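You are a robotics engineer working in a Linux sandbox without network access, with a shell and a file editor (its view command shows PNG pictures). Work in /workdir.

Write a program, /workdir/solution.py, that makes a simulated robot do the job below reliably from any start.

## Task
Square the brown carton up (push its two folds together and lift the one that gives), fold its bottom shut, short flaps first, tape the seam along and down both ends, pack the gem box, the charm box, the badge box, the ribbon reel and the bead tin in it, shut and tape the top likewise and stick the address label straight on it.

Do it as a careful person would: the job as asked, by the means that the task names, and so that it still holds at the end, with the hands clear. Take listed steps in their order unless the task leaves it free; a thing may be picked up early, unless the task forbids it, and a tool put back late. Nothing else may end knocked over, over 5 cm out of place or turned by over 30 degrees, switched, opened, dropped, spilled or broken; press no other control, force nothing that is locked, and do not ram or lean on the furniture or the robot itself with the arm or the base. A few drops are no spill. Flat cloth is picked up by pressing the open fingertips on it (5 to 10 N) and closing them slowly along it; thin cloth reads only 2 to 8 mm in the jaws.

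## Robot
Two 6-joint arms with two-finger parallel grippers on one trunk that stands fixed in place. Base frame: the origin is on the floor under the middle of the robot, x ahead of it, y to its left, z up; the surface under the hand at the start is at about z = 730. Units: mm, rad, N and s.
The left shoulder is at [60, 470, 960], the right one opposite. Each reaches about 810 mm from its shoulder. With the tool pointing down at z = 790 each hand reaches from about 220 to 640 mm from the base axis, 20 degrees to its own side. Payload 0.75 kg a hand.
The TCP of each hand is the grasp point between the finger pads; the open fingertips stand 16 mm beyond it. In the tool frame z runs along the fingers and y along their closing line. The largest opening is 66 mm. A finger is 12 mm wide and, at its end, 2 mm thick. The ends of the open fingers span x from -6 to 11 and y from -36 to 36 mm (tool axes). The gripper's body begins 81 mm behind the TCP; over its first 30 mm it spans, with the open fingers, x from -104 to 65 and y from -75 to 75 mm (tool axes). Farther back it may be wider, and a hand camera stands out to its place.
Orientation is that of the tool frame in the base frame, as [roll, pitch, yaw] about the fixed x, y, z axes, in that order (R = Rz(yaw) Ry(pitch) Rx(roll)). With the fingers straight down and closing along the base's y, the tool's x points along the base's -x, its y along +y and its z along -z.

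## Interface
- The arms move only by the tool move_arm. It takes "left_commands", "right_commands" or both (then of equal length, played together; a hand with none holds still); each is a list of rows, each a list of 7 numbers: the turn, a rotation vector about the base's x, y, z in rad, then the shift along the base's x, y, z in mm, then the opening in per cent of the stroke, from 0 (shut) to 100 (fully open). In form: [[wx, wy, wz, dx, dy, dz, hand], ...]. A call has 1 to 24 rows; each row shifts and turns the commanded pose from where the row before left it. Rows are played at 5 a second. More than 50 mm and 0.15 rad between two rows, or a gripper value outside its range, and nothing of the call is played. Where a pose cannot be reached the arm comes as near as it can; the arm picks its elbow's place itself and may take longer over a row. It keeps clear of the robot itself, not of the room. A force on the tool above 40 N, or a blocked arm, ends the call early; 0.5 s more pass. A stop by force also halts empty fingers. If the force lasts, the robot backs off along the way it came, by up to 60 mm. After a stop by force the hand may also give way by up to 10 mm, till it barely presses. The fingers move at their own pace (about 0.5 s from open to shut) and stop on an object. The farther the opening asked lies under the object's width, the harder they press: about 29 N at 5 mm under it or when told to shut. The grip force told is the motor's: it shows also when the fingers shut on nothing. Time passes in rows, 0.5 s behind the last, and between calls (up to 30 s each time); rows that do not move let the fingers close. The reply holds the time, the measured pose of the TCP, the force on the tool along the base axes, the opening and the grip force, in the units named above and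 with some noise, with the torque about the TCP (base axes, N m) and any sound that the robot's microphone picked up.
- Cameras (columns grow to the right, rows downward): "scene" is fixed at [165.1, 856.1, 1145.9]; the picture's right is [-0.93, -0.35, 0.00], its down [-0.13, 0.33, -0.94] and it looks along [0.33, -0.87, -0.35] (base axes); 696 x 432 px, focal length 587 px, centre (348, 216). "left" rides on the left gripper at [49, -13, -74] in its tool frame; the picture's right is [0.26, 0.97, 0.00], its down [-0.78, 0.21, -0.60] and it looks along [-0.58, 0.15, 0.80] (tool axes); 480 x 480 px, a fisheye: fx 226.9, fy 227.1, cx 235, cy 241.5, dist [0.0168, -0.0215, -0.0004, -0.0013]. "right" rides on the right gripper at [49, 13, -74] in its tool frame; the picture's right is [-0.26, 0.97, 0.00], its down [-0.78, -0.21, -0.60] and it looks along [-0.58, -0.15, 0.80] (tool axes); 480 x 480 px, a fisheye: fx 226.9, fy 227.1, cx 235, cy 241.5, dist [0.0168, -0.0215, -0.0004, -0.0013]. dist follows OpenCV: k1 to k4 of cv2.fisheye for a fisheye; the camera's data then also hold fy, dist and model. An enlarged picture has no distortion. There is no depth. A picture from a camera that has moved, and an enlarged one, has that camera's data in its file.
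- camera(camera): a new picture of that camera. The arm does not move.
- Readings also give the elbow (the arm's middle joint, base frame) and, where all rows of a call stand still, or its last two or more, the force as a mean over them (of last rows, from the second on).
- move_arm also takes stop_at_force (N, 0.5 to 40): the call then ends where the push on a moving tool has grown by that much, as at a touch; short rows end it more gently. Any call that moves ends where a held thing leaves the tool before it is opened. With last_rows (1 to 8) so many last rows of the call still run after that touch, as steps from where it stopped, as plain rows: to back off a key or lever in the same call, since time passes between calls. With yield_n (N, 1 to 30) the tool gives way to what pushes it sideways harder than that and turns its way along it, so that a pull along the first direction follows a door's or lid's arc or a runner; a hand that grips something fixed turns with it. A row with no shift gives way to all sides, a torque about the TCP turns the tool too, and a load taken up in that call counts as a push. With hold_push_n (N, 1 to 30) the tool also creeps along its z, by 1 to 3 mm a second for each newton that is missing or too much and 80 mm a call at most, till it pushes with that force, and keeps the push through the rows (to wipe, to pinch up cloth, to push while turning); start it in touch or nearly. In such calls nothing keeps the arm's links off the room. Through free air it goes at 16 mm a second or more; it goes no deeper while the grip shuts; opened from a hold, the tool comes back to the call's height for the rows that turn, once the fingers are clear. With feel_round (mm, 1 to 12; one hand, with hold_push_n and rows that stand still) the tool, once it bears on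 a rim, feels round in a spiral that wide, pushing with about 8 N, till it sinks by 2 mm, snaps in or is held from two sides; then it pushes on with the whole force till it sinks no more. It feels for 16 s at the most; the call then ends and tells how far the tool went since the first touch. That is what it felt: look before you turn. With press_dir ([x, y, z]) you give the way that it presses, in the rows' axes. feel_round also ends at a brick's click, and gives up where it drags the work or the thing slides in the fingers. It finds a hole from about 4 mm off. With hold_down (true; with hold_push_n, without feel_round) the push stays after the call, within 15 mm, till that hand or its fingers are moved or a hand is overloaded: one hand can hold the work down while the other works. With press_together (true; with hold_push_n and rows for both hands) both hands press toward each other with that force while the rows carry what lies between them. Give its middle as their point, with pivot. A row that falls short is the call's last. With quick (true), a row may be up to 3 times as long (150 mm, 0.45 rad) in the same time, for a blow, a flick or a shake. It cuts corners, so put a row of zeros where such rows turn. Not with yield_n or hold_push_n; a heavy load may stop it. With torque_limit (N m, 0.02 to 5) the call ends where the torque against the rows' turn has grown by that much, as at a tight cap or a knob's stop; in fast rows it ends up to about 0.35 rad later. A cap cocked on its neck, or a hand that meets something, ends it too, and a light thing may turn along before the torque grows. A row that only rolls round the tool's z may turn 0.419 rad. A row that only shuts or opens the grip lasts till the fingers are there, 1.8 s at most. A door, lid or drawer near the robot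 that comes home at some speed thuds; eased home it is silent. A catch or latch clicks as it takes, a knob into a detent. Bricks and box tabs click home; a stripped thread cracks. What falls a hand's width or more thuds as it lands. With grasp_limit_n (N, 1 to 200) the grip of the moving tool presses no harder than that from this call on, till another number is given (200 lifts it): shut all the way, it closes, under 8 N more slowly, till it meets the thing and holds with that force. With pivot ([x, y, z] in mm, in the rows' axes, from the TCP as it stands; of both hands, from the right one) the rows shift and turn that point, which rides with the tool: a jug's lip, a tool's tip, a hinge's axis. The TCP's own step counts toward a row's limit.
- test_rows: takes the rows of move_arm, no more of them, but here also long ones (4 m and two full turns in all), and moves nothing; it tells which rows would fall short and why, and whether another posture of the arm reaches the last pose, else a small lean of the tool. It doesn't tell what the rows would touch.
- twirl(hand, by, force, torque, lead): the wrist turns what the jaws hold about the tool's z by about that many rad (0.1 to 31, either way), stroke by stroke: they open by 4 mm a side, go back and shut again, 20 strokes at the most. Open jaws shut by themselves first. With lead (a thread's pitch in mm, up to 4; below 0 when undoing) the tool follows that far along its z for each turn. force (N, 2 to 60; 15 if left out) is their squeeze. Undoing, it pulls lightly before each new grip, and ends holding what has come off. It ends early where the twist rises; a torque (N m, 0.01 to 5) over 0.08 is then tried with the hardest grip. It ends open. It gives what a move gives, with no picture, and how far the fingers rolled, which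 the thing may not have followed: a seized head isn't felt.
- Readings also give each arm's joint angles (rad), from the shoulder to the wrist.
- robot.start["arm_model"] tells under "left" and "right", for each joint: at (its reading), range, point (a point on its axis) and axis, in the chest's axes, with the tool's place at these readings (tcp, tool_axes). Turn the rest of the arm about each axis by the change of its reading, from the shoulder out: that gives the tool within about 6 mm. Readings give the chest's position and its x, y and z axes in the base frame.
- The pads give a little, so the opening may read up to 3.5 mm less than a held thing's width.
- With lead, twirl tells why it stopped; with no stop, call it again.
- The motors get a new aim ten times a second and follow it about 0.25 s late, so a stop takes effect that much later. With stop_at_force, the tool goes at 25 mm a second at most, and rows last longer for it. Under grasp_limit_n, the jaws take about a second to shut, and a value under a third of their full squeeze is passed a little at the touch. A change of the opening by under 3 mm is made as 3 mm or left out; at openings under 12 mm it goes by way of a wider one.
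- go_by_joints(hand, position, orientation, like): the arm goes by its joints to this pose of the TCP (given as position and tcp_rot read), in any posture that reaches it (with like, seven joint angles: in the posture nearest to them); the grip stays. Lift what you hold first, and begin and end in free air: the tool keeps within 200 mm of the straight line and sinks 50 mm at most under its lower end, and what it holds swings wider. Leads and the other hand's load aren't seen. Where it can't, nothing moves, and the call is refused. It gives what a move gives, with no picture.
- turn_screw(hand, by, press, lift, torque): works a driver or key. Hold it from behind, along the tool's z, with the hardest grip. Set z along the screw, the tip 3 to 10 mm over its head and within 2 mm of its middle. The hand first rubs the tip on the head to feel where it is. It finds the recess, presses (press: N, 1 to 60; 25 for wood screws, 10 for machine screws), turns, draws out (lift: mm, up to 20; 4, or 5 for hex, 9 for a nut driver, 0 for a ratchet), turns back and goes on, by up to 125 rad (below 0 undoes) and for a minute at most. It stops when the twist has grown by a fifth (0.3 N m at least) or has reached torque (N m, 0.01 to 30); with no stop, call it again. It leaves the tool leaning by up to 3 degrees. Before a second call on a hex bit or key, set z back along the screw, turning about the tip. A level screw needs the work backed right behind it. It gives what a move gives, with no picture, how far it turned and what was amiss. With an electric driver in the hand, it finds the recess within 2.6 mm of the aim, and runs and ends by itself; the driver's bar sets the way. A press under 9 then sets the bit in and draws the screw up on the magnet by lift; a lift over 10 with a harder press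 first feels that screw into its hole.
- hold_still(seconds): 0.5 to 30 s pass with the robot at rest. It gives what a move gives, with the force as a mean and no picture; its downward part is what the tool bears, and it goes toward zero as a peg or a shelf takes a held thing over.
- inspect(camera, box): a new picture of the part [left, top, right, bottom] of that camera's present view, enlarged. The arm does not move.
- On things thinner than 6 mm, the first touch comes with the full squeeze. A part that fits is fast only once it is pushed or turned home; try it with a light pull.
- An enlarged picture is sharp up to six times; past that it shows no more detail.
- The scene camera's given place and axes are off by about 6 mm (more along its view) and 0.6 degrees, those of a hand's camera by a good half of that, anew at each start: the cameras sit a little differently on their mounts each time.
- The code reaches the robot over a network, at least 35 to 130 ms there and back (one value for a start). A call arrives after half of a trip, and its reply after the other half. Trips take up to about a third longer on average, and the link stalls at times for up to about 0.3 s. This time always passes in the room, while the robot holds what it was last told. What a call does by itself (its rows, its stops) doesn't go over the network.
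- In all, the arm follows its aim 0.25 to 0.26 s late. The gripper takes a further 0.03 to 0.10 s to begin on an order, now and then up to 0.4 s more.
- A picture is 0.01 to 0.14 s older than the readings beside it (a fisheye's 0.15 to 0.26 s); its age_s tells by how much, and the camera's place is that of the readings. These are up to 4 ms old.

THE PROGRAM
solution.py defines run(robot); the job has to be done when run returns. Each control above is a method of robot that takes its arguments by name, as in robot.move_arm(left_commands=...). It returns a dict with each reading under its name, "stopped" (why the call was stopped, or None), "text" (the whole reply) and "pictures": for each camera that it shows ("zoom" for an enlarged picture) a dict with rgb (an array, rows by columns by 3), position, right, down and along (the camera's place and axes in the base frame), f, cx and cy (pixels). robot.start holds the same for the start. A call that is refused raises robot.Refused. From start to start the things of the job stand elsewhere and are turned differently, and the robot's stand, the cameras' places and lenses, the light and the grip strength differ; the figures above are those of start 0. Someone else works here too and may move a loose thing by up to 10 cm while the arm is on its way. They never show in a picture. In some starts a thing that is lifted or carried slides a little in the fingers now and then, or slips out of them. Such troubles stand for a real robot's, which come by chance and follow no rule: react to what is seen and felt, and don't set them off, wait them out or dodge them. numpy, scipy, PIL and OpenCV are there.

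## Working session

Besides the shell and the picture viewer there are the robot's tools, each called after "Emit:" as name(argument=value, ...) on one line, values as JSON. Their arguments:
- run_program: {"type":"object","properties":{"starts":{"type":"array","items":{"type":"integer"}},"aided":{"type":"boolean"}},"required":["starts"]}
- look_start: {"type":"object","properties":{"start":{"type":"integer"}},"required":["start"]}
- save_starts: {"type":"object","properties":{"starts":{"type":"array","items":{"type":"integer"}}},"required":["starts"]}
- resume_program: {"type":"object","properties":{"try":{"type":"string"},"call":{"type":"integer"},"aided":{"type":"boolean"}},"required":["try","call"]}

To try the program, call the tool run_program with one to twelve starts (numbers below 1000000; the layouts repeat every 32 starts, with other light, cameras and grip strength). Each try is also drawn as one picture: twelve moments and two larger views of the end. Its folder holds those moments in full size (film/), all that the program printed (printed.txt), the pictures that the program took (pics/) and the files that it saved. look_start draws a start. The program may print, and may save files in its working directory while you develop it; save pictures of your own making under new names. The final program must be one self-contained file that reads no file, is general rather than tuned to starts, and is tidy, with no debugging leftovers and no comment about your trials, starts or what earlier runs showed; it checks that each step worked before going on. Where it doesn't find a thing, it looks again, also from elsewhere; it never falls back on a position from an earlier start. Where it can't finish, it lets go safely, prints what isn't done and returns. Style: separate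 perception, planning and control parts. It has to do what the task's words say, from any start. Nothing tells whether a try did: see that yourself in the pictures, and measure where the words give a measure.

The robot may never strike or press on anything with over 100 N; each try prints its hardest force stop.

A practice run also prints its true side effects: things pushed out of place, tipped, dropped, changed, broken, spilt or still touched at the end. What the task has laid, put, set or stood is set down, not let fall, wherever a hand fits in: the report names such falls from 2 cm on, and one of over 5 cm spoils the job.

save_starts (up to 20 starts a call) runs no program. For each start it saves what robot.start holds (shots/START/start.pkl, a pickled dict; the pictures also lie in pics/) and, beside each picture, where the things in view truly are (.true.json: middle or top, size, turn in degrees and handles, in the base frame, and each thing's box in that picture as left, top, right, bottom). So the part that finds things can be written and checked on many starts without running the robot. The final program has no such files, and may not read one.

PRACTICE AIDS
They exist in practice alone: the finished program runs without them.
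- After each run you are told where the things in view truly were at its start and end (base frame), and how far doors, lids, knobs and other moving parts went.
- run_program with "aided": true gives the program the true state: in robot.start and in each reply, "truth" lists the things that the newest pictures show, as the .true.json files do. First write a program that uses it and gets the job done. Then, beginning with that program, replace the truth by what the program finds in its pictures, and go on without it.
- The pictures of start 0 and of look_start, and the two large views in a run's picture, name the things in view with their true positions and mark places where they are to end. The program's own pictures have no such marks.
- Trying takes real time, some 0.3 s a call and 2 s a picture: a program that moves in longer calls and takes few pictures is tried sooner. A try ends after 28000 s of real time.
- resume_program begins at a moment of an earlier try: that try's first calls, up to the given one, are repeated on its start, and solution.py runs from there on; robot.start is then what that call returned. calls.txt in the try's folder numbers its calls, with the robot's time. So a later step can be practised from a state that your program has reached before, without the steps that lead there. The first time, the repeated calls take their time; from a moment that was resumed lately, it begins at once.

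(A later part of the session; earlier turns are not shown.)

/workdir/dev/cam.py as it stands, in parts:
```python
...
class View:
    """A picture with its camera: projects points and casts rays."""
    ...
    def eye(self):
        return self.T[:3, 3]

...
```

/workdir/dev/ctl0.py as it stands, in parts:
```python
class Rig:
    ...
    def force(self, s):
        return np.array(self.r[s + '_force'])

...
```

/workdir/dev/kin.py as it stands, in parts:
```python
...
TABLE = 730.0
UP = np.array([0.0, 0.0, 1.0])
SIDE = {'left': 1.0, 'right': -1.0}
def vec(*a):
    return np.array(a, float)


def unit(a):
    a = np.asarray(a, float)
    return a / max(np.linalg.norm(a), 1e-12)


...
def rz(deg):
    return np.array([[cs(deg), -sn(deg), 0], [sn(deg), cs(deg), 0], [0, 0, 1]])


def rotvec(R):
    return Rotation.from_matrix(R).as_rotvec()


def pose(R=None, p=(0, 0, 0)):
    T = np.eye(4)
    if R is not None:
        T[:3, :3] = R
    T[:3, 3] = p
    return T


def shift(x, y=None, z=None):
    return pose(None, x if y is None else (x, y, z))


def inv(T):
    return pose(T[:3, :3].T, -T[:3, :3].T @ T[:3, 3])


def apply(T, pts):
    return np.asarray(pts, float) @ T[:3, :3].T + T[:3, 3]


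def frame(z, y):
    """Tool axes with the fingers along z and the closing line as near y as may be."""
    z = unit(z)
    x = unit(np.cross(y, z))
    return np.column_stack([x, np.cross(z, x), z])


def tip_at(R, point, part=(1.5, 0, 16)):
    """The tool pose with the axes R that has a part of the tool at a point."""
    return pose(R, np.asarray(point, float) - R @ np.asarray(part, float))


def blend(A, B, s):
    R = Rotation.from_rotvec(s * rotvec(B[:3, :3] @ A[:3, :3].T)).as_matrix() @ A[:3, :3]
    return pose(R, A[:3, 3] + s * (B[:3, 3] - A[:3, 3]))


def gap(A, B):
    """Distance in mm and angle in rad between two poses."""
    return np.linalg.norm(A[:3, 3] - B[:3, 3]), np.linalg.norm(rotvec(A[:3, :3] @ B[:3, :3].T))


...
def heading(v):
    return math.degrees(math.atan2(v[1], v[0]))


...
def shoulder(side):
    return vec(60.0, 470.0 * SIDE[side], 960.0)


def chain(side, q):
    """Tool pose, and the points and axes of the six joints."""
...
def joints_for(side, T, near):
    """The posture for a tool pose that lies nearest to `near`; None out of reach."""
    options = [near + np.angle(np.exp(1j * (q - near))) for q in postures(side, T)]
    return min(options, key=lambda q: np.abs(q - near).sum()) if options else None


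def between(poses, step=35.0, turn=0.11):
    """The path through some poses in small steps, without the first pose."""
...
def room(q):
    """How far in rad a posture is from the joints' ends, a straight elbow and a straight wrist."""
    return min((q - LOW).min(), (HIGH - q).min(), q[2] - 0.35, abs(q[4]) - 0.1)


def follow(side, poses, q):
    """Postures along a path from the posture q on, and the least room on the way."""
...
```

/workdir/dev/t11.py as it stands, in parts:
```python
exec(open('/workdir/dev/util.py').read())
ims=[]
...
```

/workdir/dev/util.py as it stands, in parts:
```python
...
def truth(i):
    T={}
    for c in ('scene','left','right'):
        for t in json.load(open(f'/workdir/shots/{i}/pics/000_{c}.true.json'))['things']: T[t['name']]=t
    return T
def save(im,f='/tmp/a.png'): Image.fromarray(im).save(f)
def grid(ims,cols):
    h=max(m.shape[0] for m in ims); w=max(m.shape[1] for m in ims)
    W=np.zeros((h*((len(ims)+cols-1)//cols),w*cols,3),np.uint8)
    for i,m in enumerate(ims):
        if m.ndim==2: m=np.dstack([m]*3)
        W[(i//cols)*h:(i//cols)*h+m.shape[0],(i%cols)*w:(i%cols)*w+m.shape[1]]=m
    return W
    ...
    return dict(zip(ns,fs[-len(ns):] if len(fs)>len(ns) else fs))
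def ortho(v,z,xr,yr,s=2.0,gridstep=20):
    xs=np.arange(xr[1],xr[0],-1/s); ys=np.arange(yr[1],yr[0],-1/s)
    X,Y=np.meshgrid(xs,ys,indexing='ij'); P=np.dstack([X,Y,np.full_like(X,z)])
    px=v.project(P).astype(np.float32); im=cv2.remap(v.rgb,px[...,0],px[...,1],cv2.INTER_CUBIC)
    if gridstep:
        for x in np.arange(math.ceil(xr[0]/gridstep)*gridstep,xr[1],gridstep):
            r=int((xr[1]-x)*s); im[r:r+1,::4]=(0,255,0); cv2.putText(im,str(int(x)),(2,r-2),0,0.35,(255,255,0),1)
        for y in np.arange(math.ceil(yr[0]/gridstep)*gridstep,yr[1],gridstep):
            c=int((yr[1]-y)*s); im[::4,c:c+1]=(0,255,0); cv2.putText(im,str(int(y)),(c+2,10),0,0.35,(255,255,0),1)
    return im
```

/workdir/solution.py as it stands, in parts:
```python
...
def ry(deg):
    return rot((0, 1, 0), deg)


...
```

View /tmp/a.png

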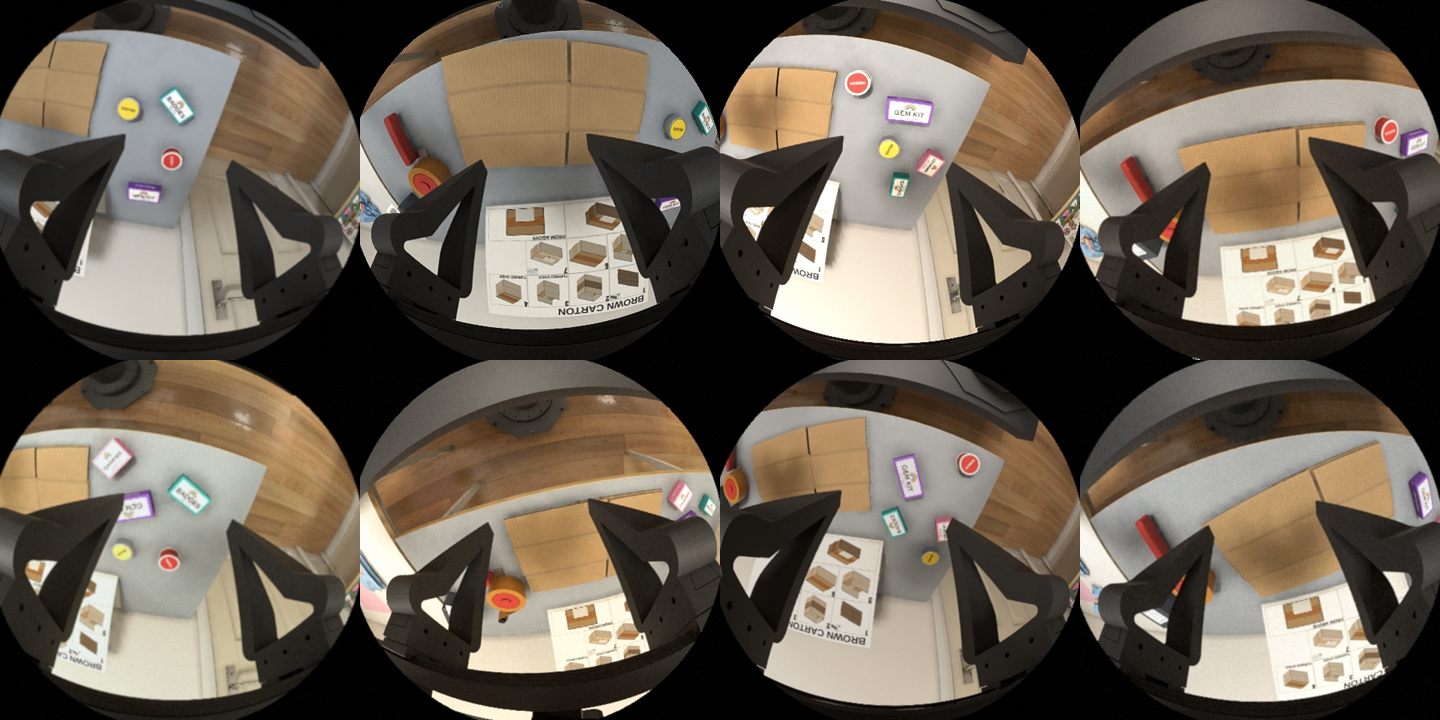

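```bash
mkdir -p /workdir/src && cd /workdir/src && cp ../dev/kin.py a_kin.py && cat > b_shapes.py <<'E'


# ---------------------------------------------------------------- shapes
class Solid:
    """A convex prism: an outline in the x-y plane of the pose T, between two heights."""

    def __init__(self, T, outline, low, high):
        self.T, self.outline, self.low, self.high = T, np.asarray(outline, float), low, high

    def moved(self, T):
        return Solid(T @ self.T, self.outline, self.low, self.high)

    def planes(self):
        side = np.roll(self.outline, -1, 0) - self.outline
        n = np.column_stack([side[:, 1], -side[:, 0], np.zeros(len(side))])
        n /= np.linalg.norm(n, axis=1, keepdims=True)
        return np.vstack([n, UP, -UP]), np.r_[(n[:, :2] * self.outline).sum(1), self.high, -self.low]

    def edges(self, step):
        """Points along the edges, and the edges' directions, in the solid's own axes."""
        low, high = (np.column_stack([self.outline, np.full(len(self.outline), z)]) for z in (self.low, self.high))
        a, b = np.vstack([low, high, low]), np.vstack([np.roll(low, -1, 0), np.roll(high, -1, 0), high])
        length = np.linalg.norm(b - a, axis=1)
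        count = np.where(length < 4.0, 0, np.ceil(length / step)).astype(int)
        k = np.repeat(np.arange(len(a)), count)
        t = (np.arange(len(k)) - (np.cumsum(count) - count)[k] + 0.5) / count[k]
        return a[k] + t[:, None] * (b - a)[k], (b - a)[k] / length[k, None]

    def distance(self, pts):
        """How far points lie outside (a little too small off the corners); below 0 inside."""
        n, d = self.planes()
        return (apply(inv(self.T), pts) @ n.T - d).max(-1)

    def entry(self, eye, rays):
        """How far along each ray the solid is met; infinite where it is missed."""
        n, d = self.planes()
        speed = rays @ self.T[:3, :3] @ n.T
        t = (d - n @ apply(inv(self.T), eye)) / np.where(np.abs(speed) < 1e-9, 1e-9, speed)
        near, far = np.where(speed < -1e-9, t, 0).max(-1), np.where(speed >= -1e-9, t, np.inf).min(-1)
        return np.where(near < far, near, np.inf)


def block(x, y, z, T=np.eye(4)):
    (x0, x1), (y0, y1) = sorted(x), sorted(y)
    return Solid(T, [(x0, y0), (x1, y0), (x1, y1), (x0, y1)], min(z), max(z))


def drum(radius, z, T=np.eye(4)):
    a = np.linspace(0, 2 * math.pi, 25)[:-1]
    return Solid(T, 1.006 * radius * np.column_stack([np.cos(a), np.sin(a)]), min(z), max(z))


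def lattice(x, y, z, step=24.0):
    """Points all over the faces of a box."""
    axes = [np.linspace(a, b, math.ceil((b - a) / step) + 1) for a, b in (x, y, z)]
    pts = np.stack(np.meshgrid(*axes, indexing='ij'), -1).reshape(-1, 3)
    return pts[((pts == (x[0], y[0], z[0])) | (pts == (x[1], y[1], z[1]))).any(1)]


def on_table(x, y, yaw, z=TABLE):
    return pose(rz(yaw), (x, y, z))


def yaw_of(T):
    return heading(T[:3, 0])


STROKE = 66.0
TIP = vec(1.5, 0, 16)
HAND_BODY = np.vstack([lattice((-21, 17), (-76, 76), (-97, -73)), lattice((-116, -65), (-26, 26), (-137, -95)),
                       lattice((17, 63), (-28, 28), (-92, -70)), lattice((-40, 35), (-36, 36), (-215, -97), 38.0)])
ROBOT_BODY = block((-300, 195), (-700, 700), (0, 850))


def hand_points(opening=STROKE):
    """Points on the hand, in the tool's axes."""
    rows = [(x, s * (opening / 2 + y), z) for s in (1, -1)
            for z, xs, y in ((16, (-4, 7), 2), (0, (-10, 10), 9), (-16, (-16, 14), 16), (-32, (-22, 20), 23),
                             (-48, (-28, 26), 26), (-62, (-25, 22), 30)) for x in xs]
    return np.vstack([rows, HAND_BODY])
E
cat > c_cam.py <<'E'


E
tail -n +2 ../dev/cam.py >> c_cam.py
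cat > f_route.py <<'E'


# ---------------------------------------------------------------- planning: ways through the room
class Stuck(Exception):
    """A step cannot be carried out."""


REST = vec(0.1, -0.45, 2.05, 0.0, 1.2, 0.0)


def clearance(points, solids):
    return min((s.distance(points).min() for s in solids), default=999.0)


def arm_points(side, q, load):
    T, joints, _ = chain(side, q)
    under_forearm = np.linspace(joints[3], joints[2], 5) - 30 * UP
    return np.vstack([apply(T, load), under_forearm])


def hand_solids(T):
    return [block((-28, 26), (-62, 62), (-73, 16), T), block((-116, 63), (-76, 76), (-137, -70), T),
            block((-45, 45), (-45, 45), (-250, -137), T)]


def raised(side, q, by):
    T = chain(side, q)[0]
    back = unit((shoulder(side) - T[:3, 3]) * (1, 1, 0))
    higher = joints_for(side, shift(by * (UP + 0.5 * back)) @ T, q)
    if higher is None or room(higher) < 0.03 or np.abs(higher - q).max() > 0.9:
        return q - vec(0, by / 450, 0, 0, 0, 0)
    return higher


def route(side, q0, q1, solids, load):
    """Postures by which an arm gets from q0 to q1 with its hand, and what it holds, clear of some solids."""
    free = lambda q: clearance(arm_points(side, q, load), solids)
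    wanted = min(20.0, free(q0) - 3, free(q1) - 3)
    ups = [(raised(side, q0, h), raised(side, q1, h)) for h in (70.0, 160.0)]
    ways = [[]] + [way for a, b in ups for way in ([a], [b], [a, b])]
    a, b = ups[1]
    for bend in (REST[4], 0.3):
        home = [np.r_[REST[:3], q[3], bend * np.sign(q[4]), q[5]] for q in (q0, q1)]
        ways += [[a, *home, b], [a, (a + home[0]) / 2, (b + home[1]) / 2, b]]
    best = (-np.inf, None)
    for way in ways:
        stops = [q0, *way, q1]
        least = min(free(q) for a, b in zip(stops, stops[1:])
                    for q in np.linspace(a, b, 2 + int(np.abs(b - a).max() / 0.1)))
        if least >= wanted:
            return stops[1:]
        best = max(best, (least, stops[1:]), key=lambda w: w[0])
    if best[0] < min(0.0, wanted) - 4:
        raise Stuck('no clear way for the %s hand' % side)
    return best[1]


def aimed(side, eye, target, roll=0.0):
    """The tool pose whose camera stands at `eye` and has `target` in the free part of its picture."""
    z = unit(np.asarray(target, float) - eye)
    out = unit((np.asarray(eye) - shoulder(side)) * (1, 1, 0))
    R = frame(z, np.cross(UP, out)) @ rz(roll)
    return tip_at(R, eye, (49, -13 * SIDE[side], -74))
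E
cat > h_ctl.py <<'E'


# ---------------------------------------------------------------- control
STIFFNESS = vec(60, 300, 250, 40, 50, 10)
FRICTION_PLAY = vec(4, 12, 6, 2.5, 2.5, 4.5) * 1e-3


def floats(*parts):
    return [float(x) for part in parts for x in np.ravel(part)]


class Arm:
    """One arm: how its readings err, where it is to be, and what it was last told."""

    def __init__(self, side, rig):
        self.side, self.rig = side, rig
        self.offsets, self.mount = np.zeros(6), np.eye(4)
        self.grip = 100.0
        self.load = np.zeros((0, 3))
        self.bias = np.zeros(6)
        self.assume(self.read)

    @property
    def read(self):
        r = self.rig.reply
        return pose(Rotation.from_euler('xyz', r[self.side + '_tcp_rot']).as_matrix(), r[self.side + '_position'])

    @property
    def q(self):
        told = np.delete(self.rig.reply[self.side + '_joint angles'], 2)
        q = joints_for(self.side, self.read, told)
        return told if q is None or np.abs(q - told).max() > 0.03 else q

    @property
    def at(self):
        """Where the tool truly is."""
        return chain(self.side, self.q + self.offsets)[0]

    @property
    def goal(self):
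        return chain(self.side, self.aim + self.offsets)[0]

    @property
    def lag(self):
        return self.at[:3, 3] - self.goal[:3, 3]

    @property
    def width(self):
        return self.rig.reply[self.side + '_width']

    def assume(self, commanded):
        """Start anew from the measured posture, with this as the pose last commanded."""
        self.aim = self.q
        self.commanded = commanded
        sent = joints_for(self.side, commanded, self.aim)
        self.sent = self.aim if sent is None else sent
        self.way, self.push = np.zeros(6), np.zeros(3)

    def give(self, q, force):
        """How far the soft joints must be told ahead to bear the arm's weight and to push with a force."""
        T, pts, axes = chain(self.side, q)
        torque = np.einsum('ij,ij->i', axes, np.cross((T[:3, 3] - pts) / 1000, force))
        out = np.cross(axes[1], UP) / 1000
        hand = pts[3] + 0.3 * (T[:3, 3] - pts[3])
        return torque / STIFFNESS - vec(0, 0.04 * (hand - pts[1]) @ out, 0.03 * (hand - pts[2]) @ out, 0, 0, 0)

    def order(self, q, force):
        """The joint angles to command so that the readings come to q."""
        self.way = np.clip(self.way + (q - self.aim) / 0.002, -1, 1)
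        self.aim, self.push = q, force
        return q + self.bias + self.way * FRICTION_PLAY + self.give(q, force)


class Rig:
    """Moves the arms in true poses and takes pictures."""

    def __init__(self, robot):
        self.robot, self.reply = robot, robot.start
        self.arm = {s: Arm(s, self) for s in SIDE}
        self.heard = []

    def _keep(self, reply):
        self.reply = reply
        self.heard += [line for line in reply['text'].split('\n') if line.startswith('heard')]

    def _play(self, orders):
        """Command lists of joint angles; tells whether all of them were played."""
        poses = {s: [self.arm[s].commanded] for s in orders}
        for row in zip(*orders.values()):
            ends = {s: chain(s, q)[0] for s, q in zip(orders, row)}
            n = max(1, *(math.ceil(max(d / 49, a / 0.145)) for d, a in (gap(poses[s][-1], ends[s]) for s in orders)))
            for s in orders:
                poses[s] += [blend(poses[s][-1], ends[s], (i + 1) / n) for i in range(n)]
        for first in range(0, len(next(iter(poses.values()))) - 1, 24):
            part = {s: p[first:first + 25] for s, p in poses.items()}
            rows = {s + '_commands': [floats(rotvec(B[:3, :3] @ A[:3, :3].T), B[:3, 3] - A[:3, 3], self.arm[s].grip)
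                                      for A, B in zip(p, p[1:])] for s, p in part.items()}
            self._keep(self.robot.move_arm(**rows))
            if self.reply['stopped'] or 'out of reach' in self.reply['text']:
                self._broke_off(part)
                return False
            for s in orders:
                self.arm[s].commanded = part[s][-1]
        for s in orders:
            self.arm[s].sent = orders[s][-1]
        return True

    def _broke_off(self, part):
        for s, arm in self.arm.items():
            if 'measured one' in self.reply['text']:
                arm.assume(arm.read)
            elif s in part:
                passed = between(part[s][:1] + part[s], 2.0, 0.01)
                arm.assume(min(passed, key=lambda T: np.dot(gap(T, arm.read), (1, 30))))

    def move(self, left=None, right=None, grip=None, push=None, step=35.0, turn=0.11):
        """Lead the tools along straight lines through poses; at the end they push with the forces given."""
        paths = {s: p if isinstance(p, list) else [p] for s, p in zip(SIDE, (left, right)) if p is not None}
        dense = {s: [self.arm[s].goal] for s in paths}
        for ends in zip(*paths.values()):
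            starts = [p[-1] for p in dense.values()]
            n = max(1, *(math.ceil(max(d / step, a / turn)) for d, a in map(gap, starts, ends)))
            for s, A, B in zip(paths, starts, ends):
                dense[s] += [blend(A, B, (i + 1) / n) for i in range(n)]
        postures_ = {}
        for s in paths:
            arm = self.arm[s]
            postures_[s], least = follow(s, dense[s][1:], arm.aim + arm.offsets)
            if least < -0.15:
                raise Stuck('the %s hand cannot reach its place' % s)
        orders = {}
        for s, qs in postures_.items():
            arm = self.arm[s]
            forces = np.linspace(arm.push, np.array((push or {}).get(s, (0, 0, 0)), float), len(qs) + 1)[1:]
            orders[s] = [arm.order(q - arm.offsets, f) for q, f in zip(qs, forces)]
        for s, opening in (grip or {}).items():
            self.arm[s].grip = 100 * min(opening / STROKE, 1.0)
        return self._play(orders)

    def settle(self, *sides, within=1.0):
        """Make up for what the tools still lack of their goals, in free air."""
        for _ in range(3):
            orders = {}
            for s in sides:
                arm = self.arm[s]
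                d, a = gap(arm.at, arm.goal)
                if d > within or a > 0.012 * within:
                    lack = arm.aim - arm.q
                    arm.bias = arm.sent - arm.q - arm.way * FRICTION_PLAY - arm.give(arm.aim, arm.push)
                    arm.way = np.where(np.abs(lack) > 0.001, np.sign(lack), arm.way)
                    orders[s] = [arm.order(arm.aim, arm.push)] * 2
            if not orders:
                return
            self._play(orders)

    def fingers(self, **openings):
        for s, opening in openings.items():
            self.arm[s].grip = 100 * min(opening / STROKE, 1.0)
        return self._play({s: [self.arm[s].sent] * 3 for s in openings})

    def wait(self, seconds):
        self._keep(self.robot.hold_still(seconds=seconds))

    def jump(self, side, q):
        """Go to a posture close by with the robot's own joint move, which can pass a straight wrist."""
        arm = self.arm[side]
        sent = q + arm.give(q, np.zeros(3))
        T = chain(side, sent)[0]
        self._keep(self.robot.go_by_joints(
            hand=side, position=floats(T[:3, 3]), like=floats(np.insert(sent, 2, 0)),
            orientation=floats(Rotation.from_matrix(T[:3, :3]).as_euler('xyz'))))
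        arm.assume(T)
        arm.aim, arm.sent = q, sent

    def swing(self, side, stops, pace=1.0):
        """Turn the joints evenly from one true posture to the next."""
        arm, orders = self.arm[side], []
        arm.bias = np.zeros(6)

        def leg(b):
            a = arm.aim
            fine = [chain(side, q)[0] for q in np.linspace(a, b, 11)]
            n = max(np.abs(b - a).max() / 0.2, *(10 * max(d / 44, w / 0.135) for d, w in map(gap, fine, fine[1:])))
            return [arm.order(q, np.zeros(3)) for q in np.linspace(a, b, math.ceil(n / pace + 1e-6) + 1)[1:]]

        for q in stops:
            q = q - arm.offsets
            if q[4] * arm.aim[4] < 0:
                before, after = (arm.aim + q) / 2, (arm.aim + q) / 2
                before[4], after[4] = 0.3 * np.sign(arm.aim[4]), 0.3 * np.sign(q[4])
                if not self._play({side: orders + leg(before)}):
                    return False
                self.jump(side, after)
                orders = []
            orders += leg(q)
        return self._play({side: orders}) and np.abs(arm.q - arm.aim).max() < 0.3

    def look(self, side, still=0.5):
        """A picture of a hand's camera, placed where that camera truly is."""
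        arm = self.arm[side]
        if still:
            self.wait(still)
        view = View(self.robot.camera(camera=side)['pictures'][side])
        view.side, view.q, view.opening = side, arm.q, arm.width
        view.on_tool = inv(arm.read) @ view.T
        view.T = arm.at @ view.on_tool @ arm.mount
        return view
E
cd /workdir; grep -h -i "heard" runs/05[0-2]*/printed.txt | head -5; grep -rh "STOP" runs/*/printed.txt | cut -c1-260 | sort | uniq -c | sort -rn | head -12
cat > dev/u2.py <<'E'
import json,glob,pickle,os,sys
for _f in sorted(glob.glob('/workdir/src/[a-y]_*.py')): exec(compile(open(_f).read(),_f,'exec'))
exec('\n'.join(open('/workdir/dev/util.py').read().split('\n')[2:]).replace('def ortho','def ortho0').replace('def grid','def tile'))
np.set_printoptions(precision=2,suppress=True,linewidth=200)
E
cd dev; python3 - <<'E'
exec(open('u2.py').read())
for s in SIDE: print(chain(s,REST)[0][:3,3],chain(s,REST)[0][:3,2],chain(s,REST)[1][2:4])
for d in ('006_start0','006_start1','006_start3'):
    f=f'/tmp/sfm_{d}.pkl'
    if not os.path.exists(f): print('none'); continue
    meta,T0,Ts,X,obs,e=pickle.load(open(f,'rb'))
    n=np.bincount(obs[e<1,1].astype(int),minlength=len(X)); X=X[n>=4]
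    B=X[(X[:,0]>620)&(X[:,2]>770)&(abs(X[:,1])<300)]
    print(d,len(X),len(B),np.polyfit(B[:,2]-730,B[:,0],1),B.min(0),B.max(0))
E
```

```text
   [15] heard: rip
   [17] heard: rip
   [6] heard: rip
   [10] heard: rip
   [13] heard: rip
      2 STOP stopped in row 4 (left hand): the arm was blocked (hand on something outside); the commanded pose is now the measured one []
      2 STOP stopped in row 3 (right hand): the arm was blocked (hand on something outside); the commanded pose is now the measured one []
      2 STOP stopped in row 3 (left hand): the arm was blocked (hand on something outside); the commanded pose is now the measured one []
      1 STOP stopped in row 9 (right hand): the force on the tool changed by as much as was asked; the commanded pose now lies on the row's line, as far along as the tool got []
      1 STOP stopped in row 9 (left hand): the arm was blocked (hand on something outside); the commanded pose is now the measured one []
      1 STOP stopped in row 8 (left hand): the arm was blocked (hand on something outside); the commanded pose is now the measured one []
      1 STOP stopped in row 7 (right hand): the arm was blocked (hand on something outside); the commanded pose is now the measured one []
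      1 STOP stopped in row 6 (right hand): the force on the tool passed its limit at 40 N (the readings are from after the stop); the commanded pose is now the measured one []
      1 STOP stopped in row 6 (left hand): the force on the tool passed its limit at 40 N (the readings are from after the stop); the commanded pose is now the measured one []
      1 STOP stopped in row 6 (left hand): the arm was blocked (hand on something outside); the commanded pose is now the measured one []
      1 STOP stopped in row 5 (right hand): the arm was blocked (hand on something outside); the commanded pose is now the measured one []
      1 STOP stopped in row 4 (right hand): the force on the tool passed its limit at 40 N (the readings are from after the stop); the commanded pose is now the measured one []
[ 348.97  441.01 1058.99] [ 0.33 -0.03 -0.94] [[ -16.07  477.63 1256.19]
 [ 282.3   447.7  1247.43]]
[ 348.97 -441.01 1058.99] [ 0.33  0.03 -0.94] [[ -16.07 -477.63 1256.19]
 [ 282.3  -447.7  1247.43]]
006_start0 256 32 [  0.43 624.97] [633.67 -19.27 770.73] [692.04 219.52 836.37]
006_start1 196 17 [  0.57 687.16] [706.64 -80.08 771.56] [730.9  148.19 806.51]
006_start3 255 39 [  0.69 607.78] [ 625.4  -150.64  772.11] [673.11 146.48 825.49]
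```

```bash
cd /workdir/dev; cat > d1.py <<'E'
exec(open('u2.py').read())
rng=np.random.default_rng(0)
def M(s): 
    k=SIDE[s]; u,_,vt=np.linalg.svd(np.column_stack([(0.26*k,0.97,0),(-0.78,0.21*k,-0.6),(-0.58,0.15*k,0.8)])); return pose(u@vt,(49,-13*k,-74))
h=rng.uniform(20,220,25); X=[np.c_[680+0.55*h,rng.uniform(-200,150,25),730+h]]
X+=[np.c_[rng.normal(c[0],20,3),rng.normal(c[1],20,3),np.full(3,757)] for c in ((380,420),(490,460),(360,240),(455,290),(620,430),(420,-300),(530,-270),(515,-440),(515,-440))]
X+=[np.array([(340,40,740),(410,40,740),(500,40,740),(580,40,740),(340,190,735),(340,-180,740)])]
X=np.vstack(X); NP=len(X)
def cand(eye,t,roll,s):
    k=SIDE[s]; T=aimed(s,vec(*eye)*(1,k,1),vec(*t)*(1,k,1),roll*k); q=joints_for(s,T,REST)
    return T,q
def cam(s,q,x): return chain(s,q+x[:6])[0]@M(s)@pose(Rotation.from_rotvec(x[6:9]).as_matrix(),x[9:12])
def dirs(C,P): d=(P-C[:3,3])@C[:3,:3]; return d/np.linalg.norm(d,axis=1,keepdims=True)
def info(s,q):
    C=cam(s,q,np.zeros(12)); d=dirs(C,X); vis=(d[:,2]>0.5)&((d[:,1]<-0.15)|((abs(d[:,0])<0.25)&(d[:,1]<0.55)))&(rng.random(NP)<0.6)
    idx=np.where(vis)[0]; J=np.zeros((3*len(idx),24+3*NP+6))
    o=0 if s=='left' else 12
    for k in range(12):
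        x=np.zeros(12); x[k]=1e-5; J[:,o+k]=((dirs(cam(s,q,x),X)-d)[idx]/1e-5).ravel()
    J[:,-6:]=J[:,o+6:o+12]
    for a in range(3):
        D=(dirs(C,X+np.eye(3)[a]*1e-3)-d)/1e-3
        for n,i in enumerate(idx): J[3*n:3*n+3,24+3*i+a]=D[i]
    H=J.T@J*(227/0.5)**2; H[-6:,-6:]+=np.diag([1/0.0015**2]*3+[1/0.4**2]*3)
    return H[:-6,:-6]-H[:-6,-6:]@np.linalg.solve(H[-6:,-6:],H[-6:,:-6]),len(idx)
pri=np.diag(np.r_[np.tile([1/0.05**2]*6+[1/0.006**2]*3+[1/0.6**2]*3,2),np.full(3*NP,1e-5)])
W=[]
for s in SIDE:
    k=SIDE[s]
    for R,p in ((frame((0.3,-0.4*k,-0.85),(1,0,0)),(440,0,750)),(frame((0.7,0,-0.7),(1,0,0)),(370,60*k,750)),(frame((0.4,-0.9*k,-0.3),(1,0,0)),(430,110*k,830)),(frame((0.3,0,-0.9),(0,1,0)),(550,350*k,760)),(frame((0.3,-0.6*k,-0.7),(1,0,0)),(450,-50*k,1080))):
        q=joints_for(s,pose(R,p),REST); G=np.zeros((3,24+3*NP)); o=0 if k>0 else 12
        for j in range(6): G[:,o+j]=(apply(chain(s,q+np.eye(6)[j]*1e-5)[0],TIP)-apply(chain(s,q)[0],TIP))/1e-5
        W.append(G)
W=np.vstack(W)
def cost(H): return np.sqrt(np.einsum('ij,ji->i',W,np.linalg.solve(H,W.T)).reshape(-1,3).sum(1))
C=[]
while len(C)<260:
    eye=(rng.integers(22,56)*10,rng.integers(-4,50)*10,rng.integers(93,115)*10); t=(rng.integers(8,16)*50,rng.integers(-2,9)*50,750); roll=rng.integers(-8,9)*15
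    T,q=cand(eye,t,roll,'left')
    if q is None or room(q)<0.2 or q[4]<0.25 or abs(q[5])>2.4 or abs(q[3])>1.9: continue
    P=apply(T,hand_points())
    if P[:,2].min()<865 or (P[:,0]-0.5*(P[:,2]-730)).max()>560 or ROBOT_BODY.distance(P).min()<40: continue
    a,b=info('left',q),info('right',q)
    C.append((eye,t,roll,q,a[0]+b[0],a[1],b[1]))
fixed=[((380,370,1080),(470,360,750),0),((500,330,1060),(590,330,750),0),((380,90,1080),(450,30,750),0)]
sel=[]
for f in fixed:
    q=cand(*f,'left')[1]; a,b=info('left',q),info('right',q); sel.append((*f,q,a[0]+b[0],a[1],b[1]))
H=pri+sum(c[4] for c in sel)
for k in range(9):
    c=min(C,key=lambda c:(cost(H+c[4])**2).mean()); C=[d for d in C if d is not c]; H=H+c[4]; sel.append(c); print(len(sel),cost(H))
order=[sel[0]]; rest=sel[1:]
while rest:
    c=min(rest,key=lambda c:np.abs(c[3]-order[-1][3]).max()); order.append(c); rest=[d for d in rest if d is not c]
for c in order: print(tuple(map(int,c[0])),tuple(map(int,c[1][:2])),int(c[2]),c[3],c[5:])
E
time python3 d1.py
```

```text
4 [2.64 2.64 2.63 2.45 2.8  2.78 2.72 3.01 2.54 2.95]
5 [1.87 1.64 1.92 1.66 1.93 1.88 1.65 1.89 1.67 1.93]
6 [1.38 1.27 1.28 1.26 1.46 1.42 1.29 1.35 1.28 1.5 ]
7 [1.16 1.03 1.05 1.04 1.22 1.18 1.04 1.1  1.05 1.25]
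8 [1.   0.92 0.9  0.9  1.04 1.01 0.93 0.97 0.91 1.05]
9 [0.92 0.84 0.83 0.83 0.96 0.94 0.85 0.89 0.84 0.98]
10 [0.85 0.78 0.78 0.77 0.88 0.86 0.79 0.82 0.77 0.9 ]
11 [0.8  0.73 0.73 0.72 0.84 0.81 0.74 0.77 0.73 0.85]
12 [0.76 0.7  0.7  0.69 0.79 0.76 0.71 0.73 0.69 0.79]
(380, 370, 1080) (470, 360) 0 [ 0.28 -0.02  1.75 -0.05  1.15  0.  ] (8, 10)
(500, 330, 1060) (590, 330) 0 [ 0.3   0.41  1.21 -0.09  1.25  0.02] (9, 9)
(440, 120, 1010) (400, 0) -45 [0.57 0.67 1.05 0.45 1.32 0.48] (12, 15)
(380, 90, 1080) (450, 30) 0 [ 0.86  0.57  0.88 -0.04  1.42 -0.01] (13, 15)
(220, 0, 1090) (600, 150) 45 [ 1.45  0.8   0.7  -0.87  1.81 -0.75] (31, 30)
(270, 100, 1070) (750, 200) 105 [ 1.36  0.34  1.65 -1.03  1.35 -0.95] (29, 27)
(540, 70, 950) (650, -50) 75 [ 0.75  0.87  0.85  0.07  0.75 -1.31] (15, 16)
(530, 460, 950) (500, -50) 45 [-0.18  0.78  1.18  1.13  1.64 -1.14] (29, 30)
(230, 470, 1120) (450, 100) -45 [-0.63 -0.53  2.29  0.86  1.51 -0.17] (37, 31)
(270, 490, 990) (550, 150) 30 [-0.53 -0.37  2.54  1.22  1.18 -1.97] (34, 39)
(230, 450, 1050) (550, 150) 90 [-0.12 -0.99  2.66  0.89  0.96 -2.39] (32, 28)
(240, 180, 1030) (600, -100) 15 [ 1.15 -0.2   2.21 -1.21  0.45  0.99] (31, 27)
real	0m2.331s
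user	0m3.289s
sys	0m0.150s
```

```bash
cd /workdir/dev; cat > harness.py <<'E'


# ================================================================ DEVELOPMENT ONLY
import pickle as _pk, sys as _sys
np.set_printoptions(precision=1, suppress=True, linewidth=200)
class _Log:
    def __init__(self, robot):
        self._r = robot; self.Refused = robot.Refused; self.start = robot.start; self.n = 0; self.truth = {}; self.fresh = {}
        self._f = open('log.pkl', 'wb'); self._put('start', {}, robot.start)
    def _put(self, name, kw, r):
        d = {k: v for k, v in r.items() if k != 'pictures'}
        d['pictures'] = {c: {k: v for k, v in p.items() if k != 'rgb'} for c, p in r.get('pictures', {}).items()}
        _pk.dump((self.n, name, kw, d), self._f); self._f.flush()
        if r.get('pictures'):
            self.fresh = {t['name']: t for t in r.get('truth', [])}; self.truth.update(self.fresh)
    def __getattr__(self, name):
        f = getattr(self._r, name)
        def g(**kw):
            r = f(**kw); self.n += 1; self._put(name, kw, r)
            if r['stopped'] or 'out of reach' in r['text']: print('   [%d] STOP' % self.n, (r['stopped'] or 'reach')[:110])
            for l in r['text'].split('\n'):
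                if l.startswith('heard') and l != 'heard: rip': print('   [%d]' % self.n, l)
            return r
        return g
def _dumpviews(name, views, extra=None):
    _pk.dump(([{k: v for k, v in w.__dict__.items()} for w in views], extra), open(name + '.pkl', 'wb'))
E
cat > x1.py <<'E'
SURVEY = (((380, 370, 1080), (470, 360), 0), ((500, 330, 1060), (590, 330), 0), ((440, 120, 1010), (400, 0), -45),
          ((380, 90, 1080), (450, 30), 0), ((540, 70, 950), (650, -50), 75), ((220, 0, 1090), (600, 150), 45),
          ((270, 100, 1070), (750, 200), 105), ((240, 180, 1030), (600, -100), 15), ((230, 470, 1120), (450, 100), -45),
          ((530, 460, 950), (500, -50), 45), ((270, 490, 990), (550, 150), 30), ((230, 450, 1050), (550, 150), 90))
def run(robot):
    robot=_Log(robot); rig=Rig(robot); rig.wait(1.0)
    solids=[ROBOT_BODY, block((200,1200),(-900,900),(0,810)), block((0,400),(-500,500),(-100,500),pose(ry(27),(600,0,730)))]
    views=[]
    def go(s,q):
        other=rig.arm['left' if s=='right' else 'right']
        ok=rig.swing(s,route(s,rig.arm[s].aim,q,solids+hand_solids(other.at),hand_points()))
        if not ok: print('fail',s,q)
    for s in SIDE: rig.jump(s,rig.arm[s].q)
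    go('left',REST)
    for s in ('right','left'):
        k=vec(1,SIDE[s],1)
        for eye,t,roll in SURVEY:
            go(s,joints_for(s,aimed(s,eye*k,(*t,750)*k,roll*SIDE[s]),REST)); views.append(rig.look(s))
        go(s,REST)
    _dumpviews('survey',views,robot.truth)
E
cat > mk2.sh <<'E'
#!/bin/bash
cd /workdir/dev; cat /workdir/src/[a-y]_*.py harness.py "$@" > /workdir/solution.py; python3 -m py_compile /workdir/solution.py
E
chmod +x mk2.sh; ./mk2.sh x1.py
```

```text
(no output)
```

Emit:
run_program(starts=[20,15,10,3], aided=true)

```text
start 20: the program ran to its end; ended at 98 s after 78 calls; force stops 0; side effects: none; picture: runs/069_start20/film.png
truly, at the start (base frame, mm): brown carton middle [497.0, 153.0, 732.0], turned -90.0 degrees; gem box middle [492.0, 360.0, 744.0], turned -69.0 degrees; brown carton inside top [457.0, 154.0, 808.0], turned -90.0 degrees; charm box middle [395.0, 320.0, 745.0], turned 142.0 degrees; badge box middle [442.0, 476.0, 742.0], turned 62.0 degrees; ribbon reel middle [616.0, 470.0, 744.0], turned 37.0 degrees; bead tin middle [610.0, 353.0, 743.0], turned -42.0 degrees; address label middle [619.0, -338.0, 805.0], turned -115.0 degrees; brown carton back bottom flap middle [411.0, 4.0, 741.0], turned to 0.0 degrees (shut 90.0, open 0.0); brown carton right bottom flap middle [415.0, -31.0, 734.0], turned to -0.0 degrees (shut 90.0, open 0.0); brown carton back wall middle [495.0, 3.0, 741.0], turned to 178.0 degrees (shut 90.0, open 0.0); brown carton right wall middle [495.0, -32.0, 734.0], turned to 2.0 degrees (shut 90.0, open 0.0); brown carton front bottom flap middle [413.0, 154.0, 732.0], turned to 0.0 degrees (shut 90.0, open 0.0); brown carton left bottom flap middle [417.0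, 189.0, 738.0], turned to 0.0 degrees (shut 90.0, open 0.0); brown carton left wall middle [497.0, 188.0, 738.0], turned to 2.0 degrees (shut 90.0, open 0.0); brown carton back top flap middle [579.0, 3.0, 741.0], turned to 0.0 degrees (shut 90.0, open 0.0)
truly, at the end (base frame, mm): brown carton middle [497.0, 153.0, 732.0], turned -90.0 degrees; gem box middle [492.0, 360.0, 744.0], turned -69.0 degrees; brown carton inside top [457.0, 154.0, 808.0], turned -90.0 degrees; charm box middle [395.0, 320.0, 745.0], turned 142.0 degrees; badge box middle [442.0, 476.0, 742.0], turned 62.0 degrees; ribbon reel middle [616.0, 470.0, 744.0], turned 37.0 degrees; bead tin middle [610.0, 353.0, 743.0], turned -42.0 degrees; address label middle [619.0, -338.0, 805.0], turned -115.0 degrees; brown carton left bottom flap middle [417.0, 189.0, 738.0], turned to 0.0 degrees (shut 90.0, open 0.0); label feeder middle [643.0, -350.0, 767.0], turned -115.0 degrees; brown carton left wall middle [497.0, 188.0, 738.0], turned to 2.0 degrees (shut 90.0, open 0.0); brown carton front bottom flap middle [413.0, 154.0, 732.0], turned to 0.0 degrees (shut 90.0, open 0.0)
truly, parts that move: brown carton back bottom flap turns from 90 (shut) to 0 (open) degrees: 0 at the start, 0 to 0 on the way, 0 at the end; brown carton right bottom flap turns from 90 (shut) to 0 (open) degrees: -0 at the start, -0 to -0 on the way, -0 at the end; brown carton back wall turns from 90 (shut) to 0 (open) degrees: 178 at the start, 178 to 178 on the way, 178 at the end; brown carton right wall turns from 90 (shut) to 0 (open) degrees: 2 at the start, 2 to 2 on the way, 2 at the end; brown carton front bottom flap turns from 90 (shut) to 0 (open) degrees: 0 at the start, 0 to 0 on the way, 0 at the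 end; brown carton left bottom flap turns from 90 (shut) to 0 (open) degrees: 0 at the start, 0 to 0 on the way, 0 at the end; brown carton left wall turns from 90 (shut) to 0 (open) degrees: 2 at the start, 2 to 2 on the way, 2 at the end; brown carton back top flap turns from 90 (shut) to 0 (open) degrees: 0 at the start, 0 to 0 on the way, 0 at the end

start 15: the program ran to its end; ended at 99 s after 78 calls; force stops 0; side effects: none; picture: runs/069_start15/film.png
truly, at the start (base frame, mm): brown carton middle [410.0, -20.0, 732.0], turned -90.0 degrees; gem box middle [331.0, 149.0, 744.0], turned 173.0 degrees; brown carton inside top [370.0, -20.0, 808.0], turned -90.0 degrees; charm box middle [296.0, 335.0, 745.0], turned 89.0 degrees; badge box middle [385.0, 370.0, 742.0], turned -43.0 degrees; ribbon reel middle [521.0, 327.0, 744.0], turned 79.0 degrees; bead tin middle [437.0, 219.0, 743.0], turned -29.0 degrees; address label middle [465.0, -540.0, 805.0], turned -90.0 degrees; brown carton front bottom flap middle [326.0, -20.0, 732.0], turned to 0.0 degrees (shut 90.0, open 0.0); brown carton left bottom flap middle [330.0, 15.0, 738.0], turned to 0.0 degrees (shut 90.0, open 0.0); brown carton left wall middle [410.0, 15.0, 738.0], turned to 2.0 degrees (shut 90.0, open 0.0); brown carton back bottom flap middle [326.0, -170.0, 741.0], turned to 0.0 degrees (shut 90.0, open 0.0); brown carton back wall middle [410.0, -170.0, 741.0], turned to 178.0 degrees (shut 90.0, open 0.0); brown carton right bottom flap middle [330.0, -205.0, 734.0], turned to -0.0 degrees (shut 90.0, open 0.0); brown carton right wall middle [410.0, -205.0, 734.0], turned to 2.0 degrees (shut 90.0, open 0.0); brown carton left top flap middle [490.0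, 15.0, 738.0], turned to 0.0 degrees (shut 90.0, open 0.0)
truly, at the end (base frame, mm): brown carton middle [410.0, -20.0, 732.0], turned -90.0 degrees; gem box middle [331.0, 149.0, 744.0], turned 173.0 degrees; brown carton inside top [370.0, -20.0, 808.0], turned -90.0 degrees; charm box middle [296.0, 335.0, 745.0], turned 89.0 degrees; badge box middle [385.0, 370.0, 742.0], turned -43.0 degrees; ribbon reel middle [521.0, 327.0, 744.0], turned 79.0 degrees; bead tin middle [437.0, 219.0, 743.0], turned -29.0 degrees; address label middle [465.0, -540.0, 805.0], turned -90.0 degrees; red tape gun middle [449.0, -381.0, 759.0], turned 2.0 degrees; label feeder middle [491.0, -540.0, 767.0], turned -90.0 degrees; brown carton right bottom flap middle [330.0, -205.0, 734.0], turned to -0.0 degrees (shut 90.0, open 0.0); brown carton right wall middle [410.0, -205.0, 734.0], turned to 2.0 degrees (shut 90.0, open 0.0); brown carton back bottom flap middle [326.0, -170.0, 741.0], turned to 0.0 degrees (shut 90.0, open 0.0); brown carton back wall middle [410.0, -170.0, 741.0], turned to 178.0 degrees (shut 90.0, open 0.0); brown carton back top flap middle [494.0, -170.0, 741.0], turned to 0.0 degrees (shut 90.0, open 0.0)
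truly, parts that move: brown carton front bottom flap turns from 90 (shut) to 0 (open) degrees: 0 at the start, 0 to 0 on the way, 0 at the end; brown carton left bottom flap turns from 90 (shut) to 0 (open) degrees: 0 at the start, 0 to 0 on the way, 0 at the end; brown carton left wall turns from 90 (shut) to 0 (open) degrees: 2 at the start, 2 to 2 on the way, 2 at the end; brown carton back bottom flap turns from 90 (shut) to 0 (open) degrees: 0 at the start, 0 to 0 on the way, 0 at the end; brown carton back wall turns from 90 (shut) to 0 (open) degrees: 178 at the start, 178 to 178 on the way, 178 at the end; brown carton right bottom flap turns from 90 (shut) to 0 (open) degrees: -0 at the start, -0 to -0 on the way, -0 at the end; brown carton right wall turns from 90 (shut) to 0 (open) degrees: 2 at the start, 2 to 2 on the way, 2 at the end; brown carton left top flap turns from 90 (shut) to 0 (open) degrees: 0 at the start, 0 to 0 on the way, 0 at the end

start 10: the program ran to its end; ended at 99 s after 78 calls; force stops 0; side effects: none; picture: runs/069_start10/film.png
truly, at the start (base frame, mm): brown carton middle [441.0, 167.0, 732.0], turned -91.0 degrees; gem box middle [373.0, 451.0, 744.0], turned 99.0 degrees; brown carton inside top [401.0, 168.0, 808.0], turned -91.0 degrees; charm box middle [493.0, 550.0, 745.0], turned -12.0 degrees; badge box middle [592.0, 493.0, 742.0], turned -174.0 degrees; ribbon reel middle [337.0, 330.0, 744.0], turned -76.0 degrees; bead tin middle [476.0, 433.0, 743.0], turned -14.0 degrees; address label middle [505.0, -348.0, 805.0], turned -72.0 degrees; brown carton back bottom flap middle [353.0, 19.0, 741.0], turned to 0.0 degrees (shut 90.0, open 0.0); brown carton front bottom flap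 middle [357.0, 169.0, 732.0], turned to 0.0 degrees (shut 90.0, open 0.0); brown carton back wall middle [437.0, 17.0, 741.0], turned to 178.0 degrees (shut 90.0, open 0.0); brown carton left bottom flap middle [362.0, 204.0, 738.0], turned to 0.0 degrees (shut 90.0, open 0.0); brown carton left wall middle [442.0, 202.0, 738.0], turned to 2.0 degrees (shut 90.0, open 0.0); brown carton back top flap middle [521.0, 15.0, 741.0], turned to 0.0 degrees (shut 90.0, open 0.0); brown carton front top flap middle [525.0, 165.0, 732.0], turned to 0.0 degrees (shut 90.0, open 0.0); brown carton left top flap middle [522.0, 200.0, 738.0], turned to 0.0 degrees (shut 90.0, open 0.0)
truly, at the end (base frame, mm): brown carton middle [441.0, 167.0, 732.0], turned -91.0 degrees; gem box middle [373.0, 451.0, 744.0], turned 99.0 degrees; brown carton inside top [401.0, 168.0, 808.0], turned -91.0 degrees; charm box middle [493.0, 550.0, 745.0], turned -12.0 degrees; badge box middle [592.0, 493.0, 742.0], turned -174.0 degrees; ribbon reel middle [337.0, 330.0, 744.0], turned -76.0 degrees; bead tin middle [476.0, 433.0, 743.0], turned -14.0 degrees; address label middle [505.0, -348.0, 805.0], turned -72.0 degrees; label feeder middle [529.0, -340.0, 767.0], turned -72.0 degrees; brown carton left bottom flap middle [362.0, 204.0, 738.0], turned to 0.0 degrees (shut 90.0, open 0.0); brown carton left wall middle [442.0, 202.0, 738.0], turned to 2.0 degrees (shut 90.0, open 0.0); red tape gun middle [449.0, -181.0, 759.0], turned 2.0 degrees; brown carton front bottom flap middle [357.0, 169.0, 732.0], turned to 0.0 degrees (shut 90.0, open 0.0); brown carton left top flap middle [522.0, 200.0, 738.0], turned to 0.0 degrees (shut 90.0, open 0.0)
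truly, parts that move: brown carton back bottom flap turns from 90 (shut) to 0 (open) degrees: 0 at the start, 0 to 0 on the way, 0 at the end; brown carton front bottom flap turns from 90 (shut) to 0 (open) degrees: 0 at the start, 0 to 0 on the way, 0 at the end; brown carton back wall turns from 90 (shut) to 0 (open) degrees: 178 at the start, 178 to 178 on the way, 178 at the end; brown carton left bottom flap turns from 90 (shut) to 0 (open) degrees: 0 at the start, 0 to 0 on the way, 0 at the end; brown carton left wall turns from 90 (shut) to 0 (open) degrees: 2 at the start, 2 to 2 on the way, 2 at the end; brown carton back top flap turns from 90 (shut) to 0 (open) degrees: 0 at the start, 0 to 0 on the way, 0 at the end; brown carton front top flap turns from 90 (shut) to 0 (open) degrees: 0 at the start, 0 to 0 on the way, 0 at the end; brown carton left top flap turns from 90 (shut) to 0 (open) degrees: 0 at the start, 0 to 0 on the way, 0 at the end

start 3: the program ran to its end; ended at 101 s after 78 calls; force stops 0; side effects: none; picture: runs/069_start3/film.png
truly, at the start (base frame, mm): brown carton middle [384.0, 59.0, 732.0], turned -96.0 degrees; gem box middle [659.0, 331.0, 744.0], turned 94.0 degrees; brown carton inside top [345.0, 63.0, 808.0], turned -96.0 degrees; charm box middle [564.0, 140.0, 745.0], turned -97.0 degrees; badge box middle [390.0, 361.0, 742.0], turned 51.0 degrees; ribbon reel middle [526.0, 383.0, 744.0], turned -166.0 degrees; bead tin middle [419.0, 257.0, 743.0], turned -93.0 degrees; address label middle [586.0, -508.0, 805.0], turned -66.0 degrees; brown carton back wall middle [369.0, -91.0, 741.0], turned to 178.0 degrees (shut 90.0, open 0.0); brown carton back bottom flap middle [285.0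, -82.0, 741.0], turned to 0.0 degrees (shut 90.0, open 0.0); brown carton front bottom flap middle [301.0, 67.0, 732.0], turned to 0.0 degrees (shut 90.0, open 0.0); brown carton back top flap middle [452.0, -99.0, 741.0], turned to 0.0 degrees (shut 90.0, open 0.0); brown carton left wall middle [388.0, 93.0, 738.0], turned to 2.0 degrees (shut 90.0, open 0.0); brown carton left bottom flap middle [308.0, 102.0, 738.0], turned to 0.0 degrees (shut 90.0, open 0.0); brown carton front top flap middle [468.0, 50.0, 732.0], turned to 0.0 degrees (shut 90.0, open 0.0); brown carton left top flap middle [467.0, 85.0, 738.0], turned to 0.0 degrees (shut 90.0, open 0.0)
truly, at the end (base frame, mm): brown carton middle [384.0, 59.0, 732.0], turned -96.0 degrees; gem box middle [659.0, 331.0, 744.0], turned 94.0 degrees; brown carton inside top [345.0, 63.0, 808.0], turned -96.0 degrees; charm box middle [564.0, 140.0, 745.0], turned -97.0 degrees; badge box middle [390.0, 361.0, 742.0], turned 51.0 degrees; ribbon reel middle [526.0, 383.0, 744.0], turned -166.0 degrees; bead tin middle [419.0, 257.0, 743.0], turned -93.0 degrees; address label middle [586.0, -508.0, 805.0], turned -66.0 degrees; red tape gun middle [449.0, -331.0, 759.0], turned 2.0 degrees; label feeder middle [610.0, -498.0, 767.0], turned -66.0 degrees
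truly, parts that move: brown carton back wall turns from 90 (shut) to 0 (open) degrees: 178 at the start, 178 to 178 on the way, 178 at the end; brown carton back bottom flap turns from 90 (shut) to 0 (open) degrees: 0 at the start, 0 to 0 on the way, 0 at the end; brown carton front bottom flap turns from 90 (shut) to 0 (open) degrees: 0 at the start, 0 to 0 on the way, 0 at the end; brown carton back top flap turns from 90 (shut) to 0 (open) degrees: 0 at the start, 0 to 0 on the way, 0 at the end; brown carton left wall turns from 90 (shut) to 0 (open) degrees: 2 at the start, 2 to 2 on the way, 2 at the end; brown carton left bottom flap turns from 90 (shut) to 0 (open) degrees: 0 at the start, 0 to 0 on the way, 0 at the end; brown carton front top flap turns from 90 (shut) to 0 (open) degrees: 0 at the start, 0 to 0 on the way, 0 at the end; brown carton left top flap turns from 90 (shut) to 0 (open) degrees: 0 at the start, 0 to 0 on the way, 0 at the end
```

```bash
ls -t /workdir/runs | head -5
```

```text
069_start10
069_start3
069_start15
069_start20
068_start1
```

```bash
cd /workdir/dev; cat >> u2.py <<'E'
def loadviews(run,name='survey'):
    ds,extra=pickle.load(open(f'/workdir/runs/{run}/{name}.pkl','rb')); out=[]
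    for d in ds:
        v=View.__new__(View); v.__dict__.update(d); out.append(v)
    return out,extra
E
python3 - <<'E'
exec(open('u2.py').read())
V,T=loadviews('069_start10')
save(tile([cv2.resize(v.rgb,(250,250),interpolation=cv2.INTER_AREA) for v in V],6))
E
```

```text
(no output)
```

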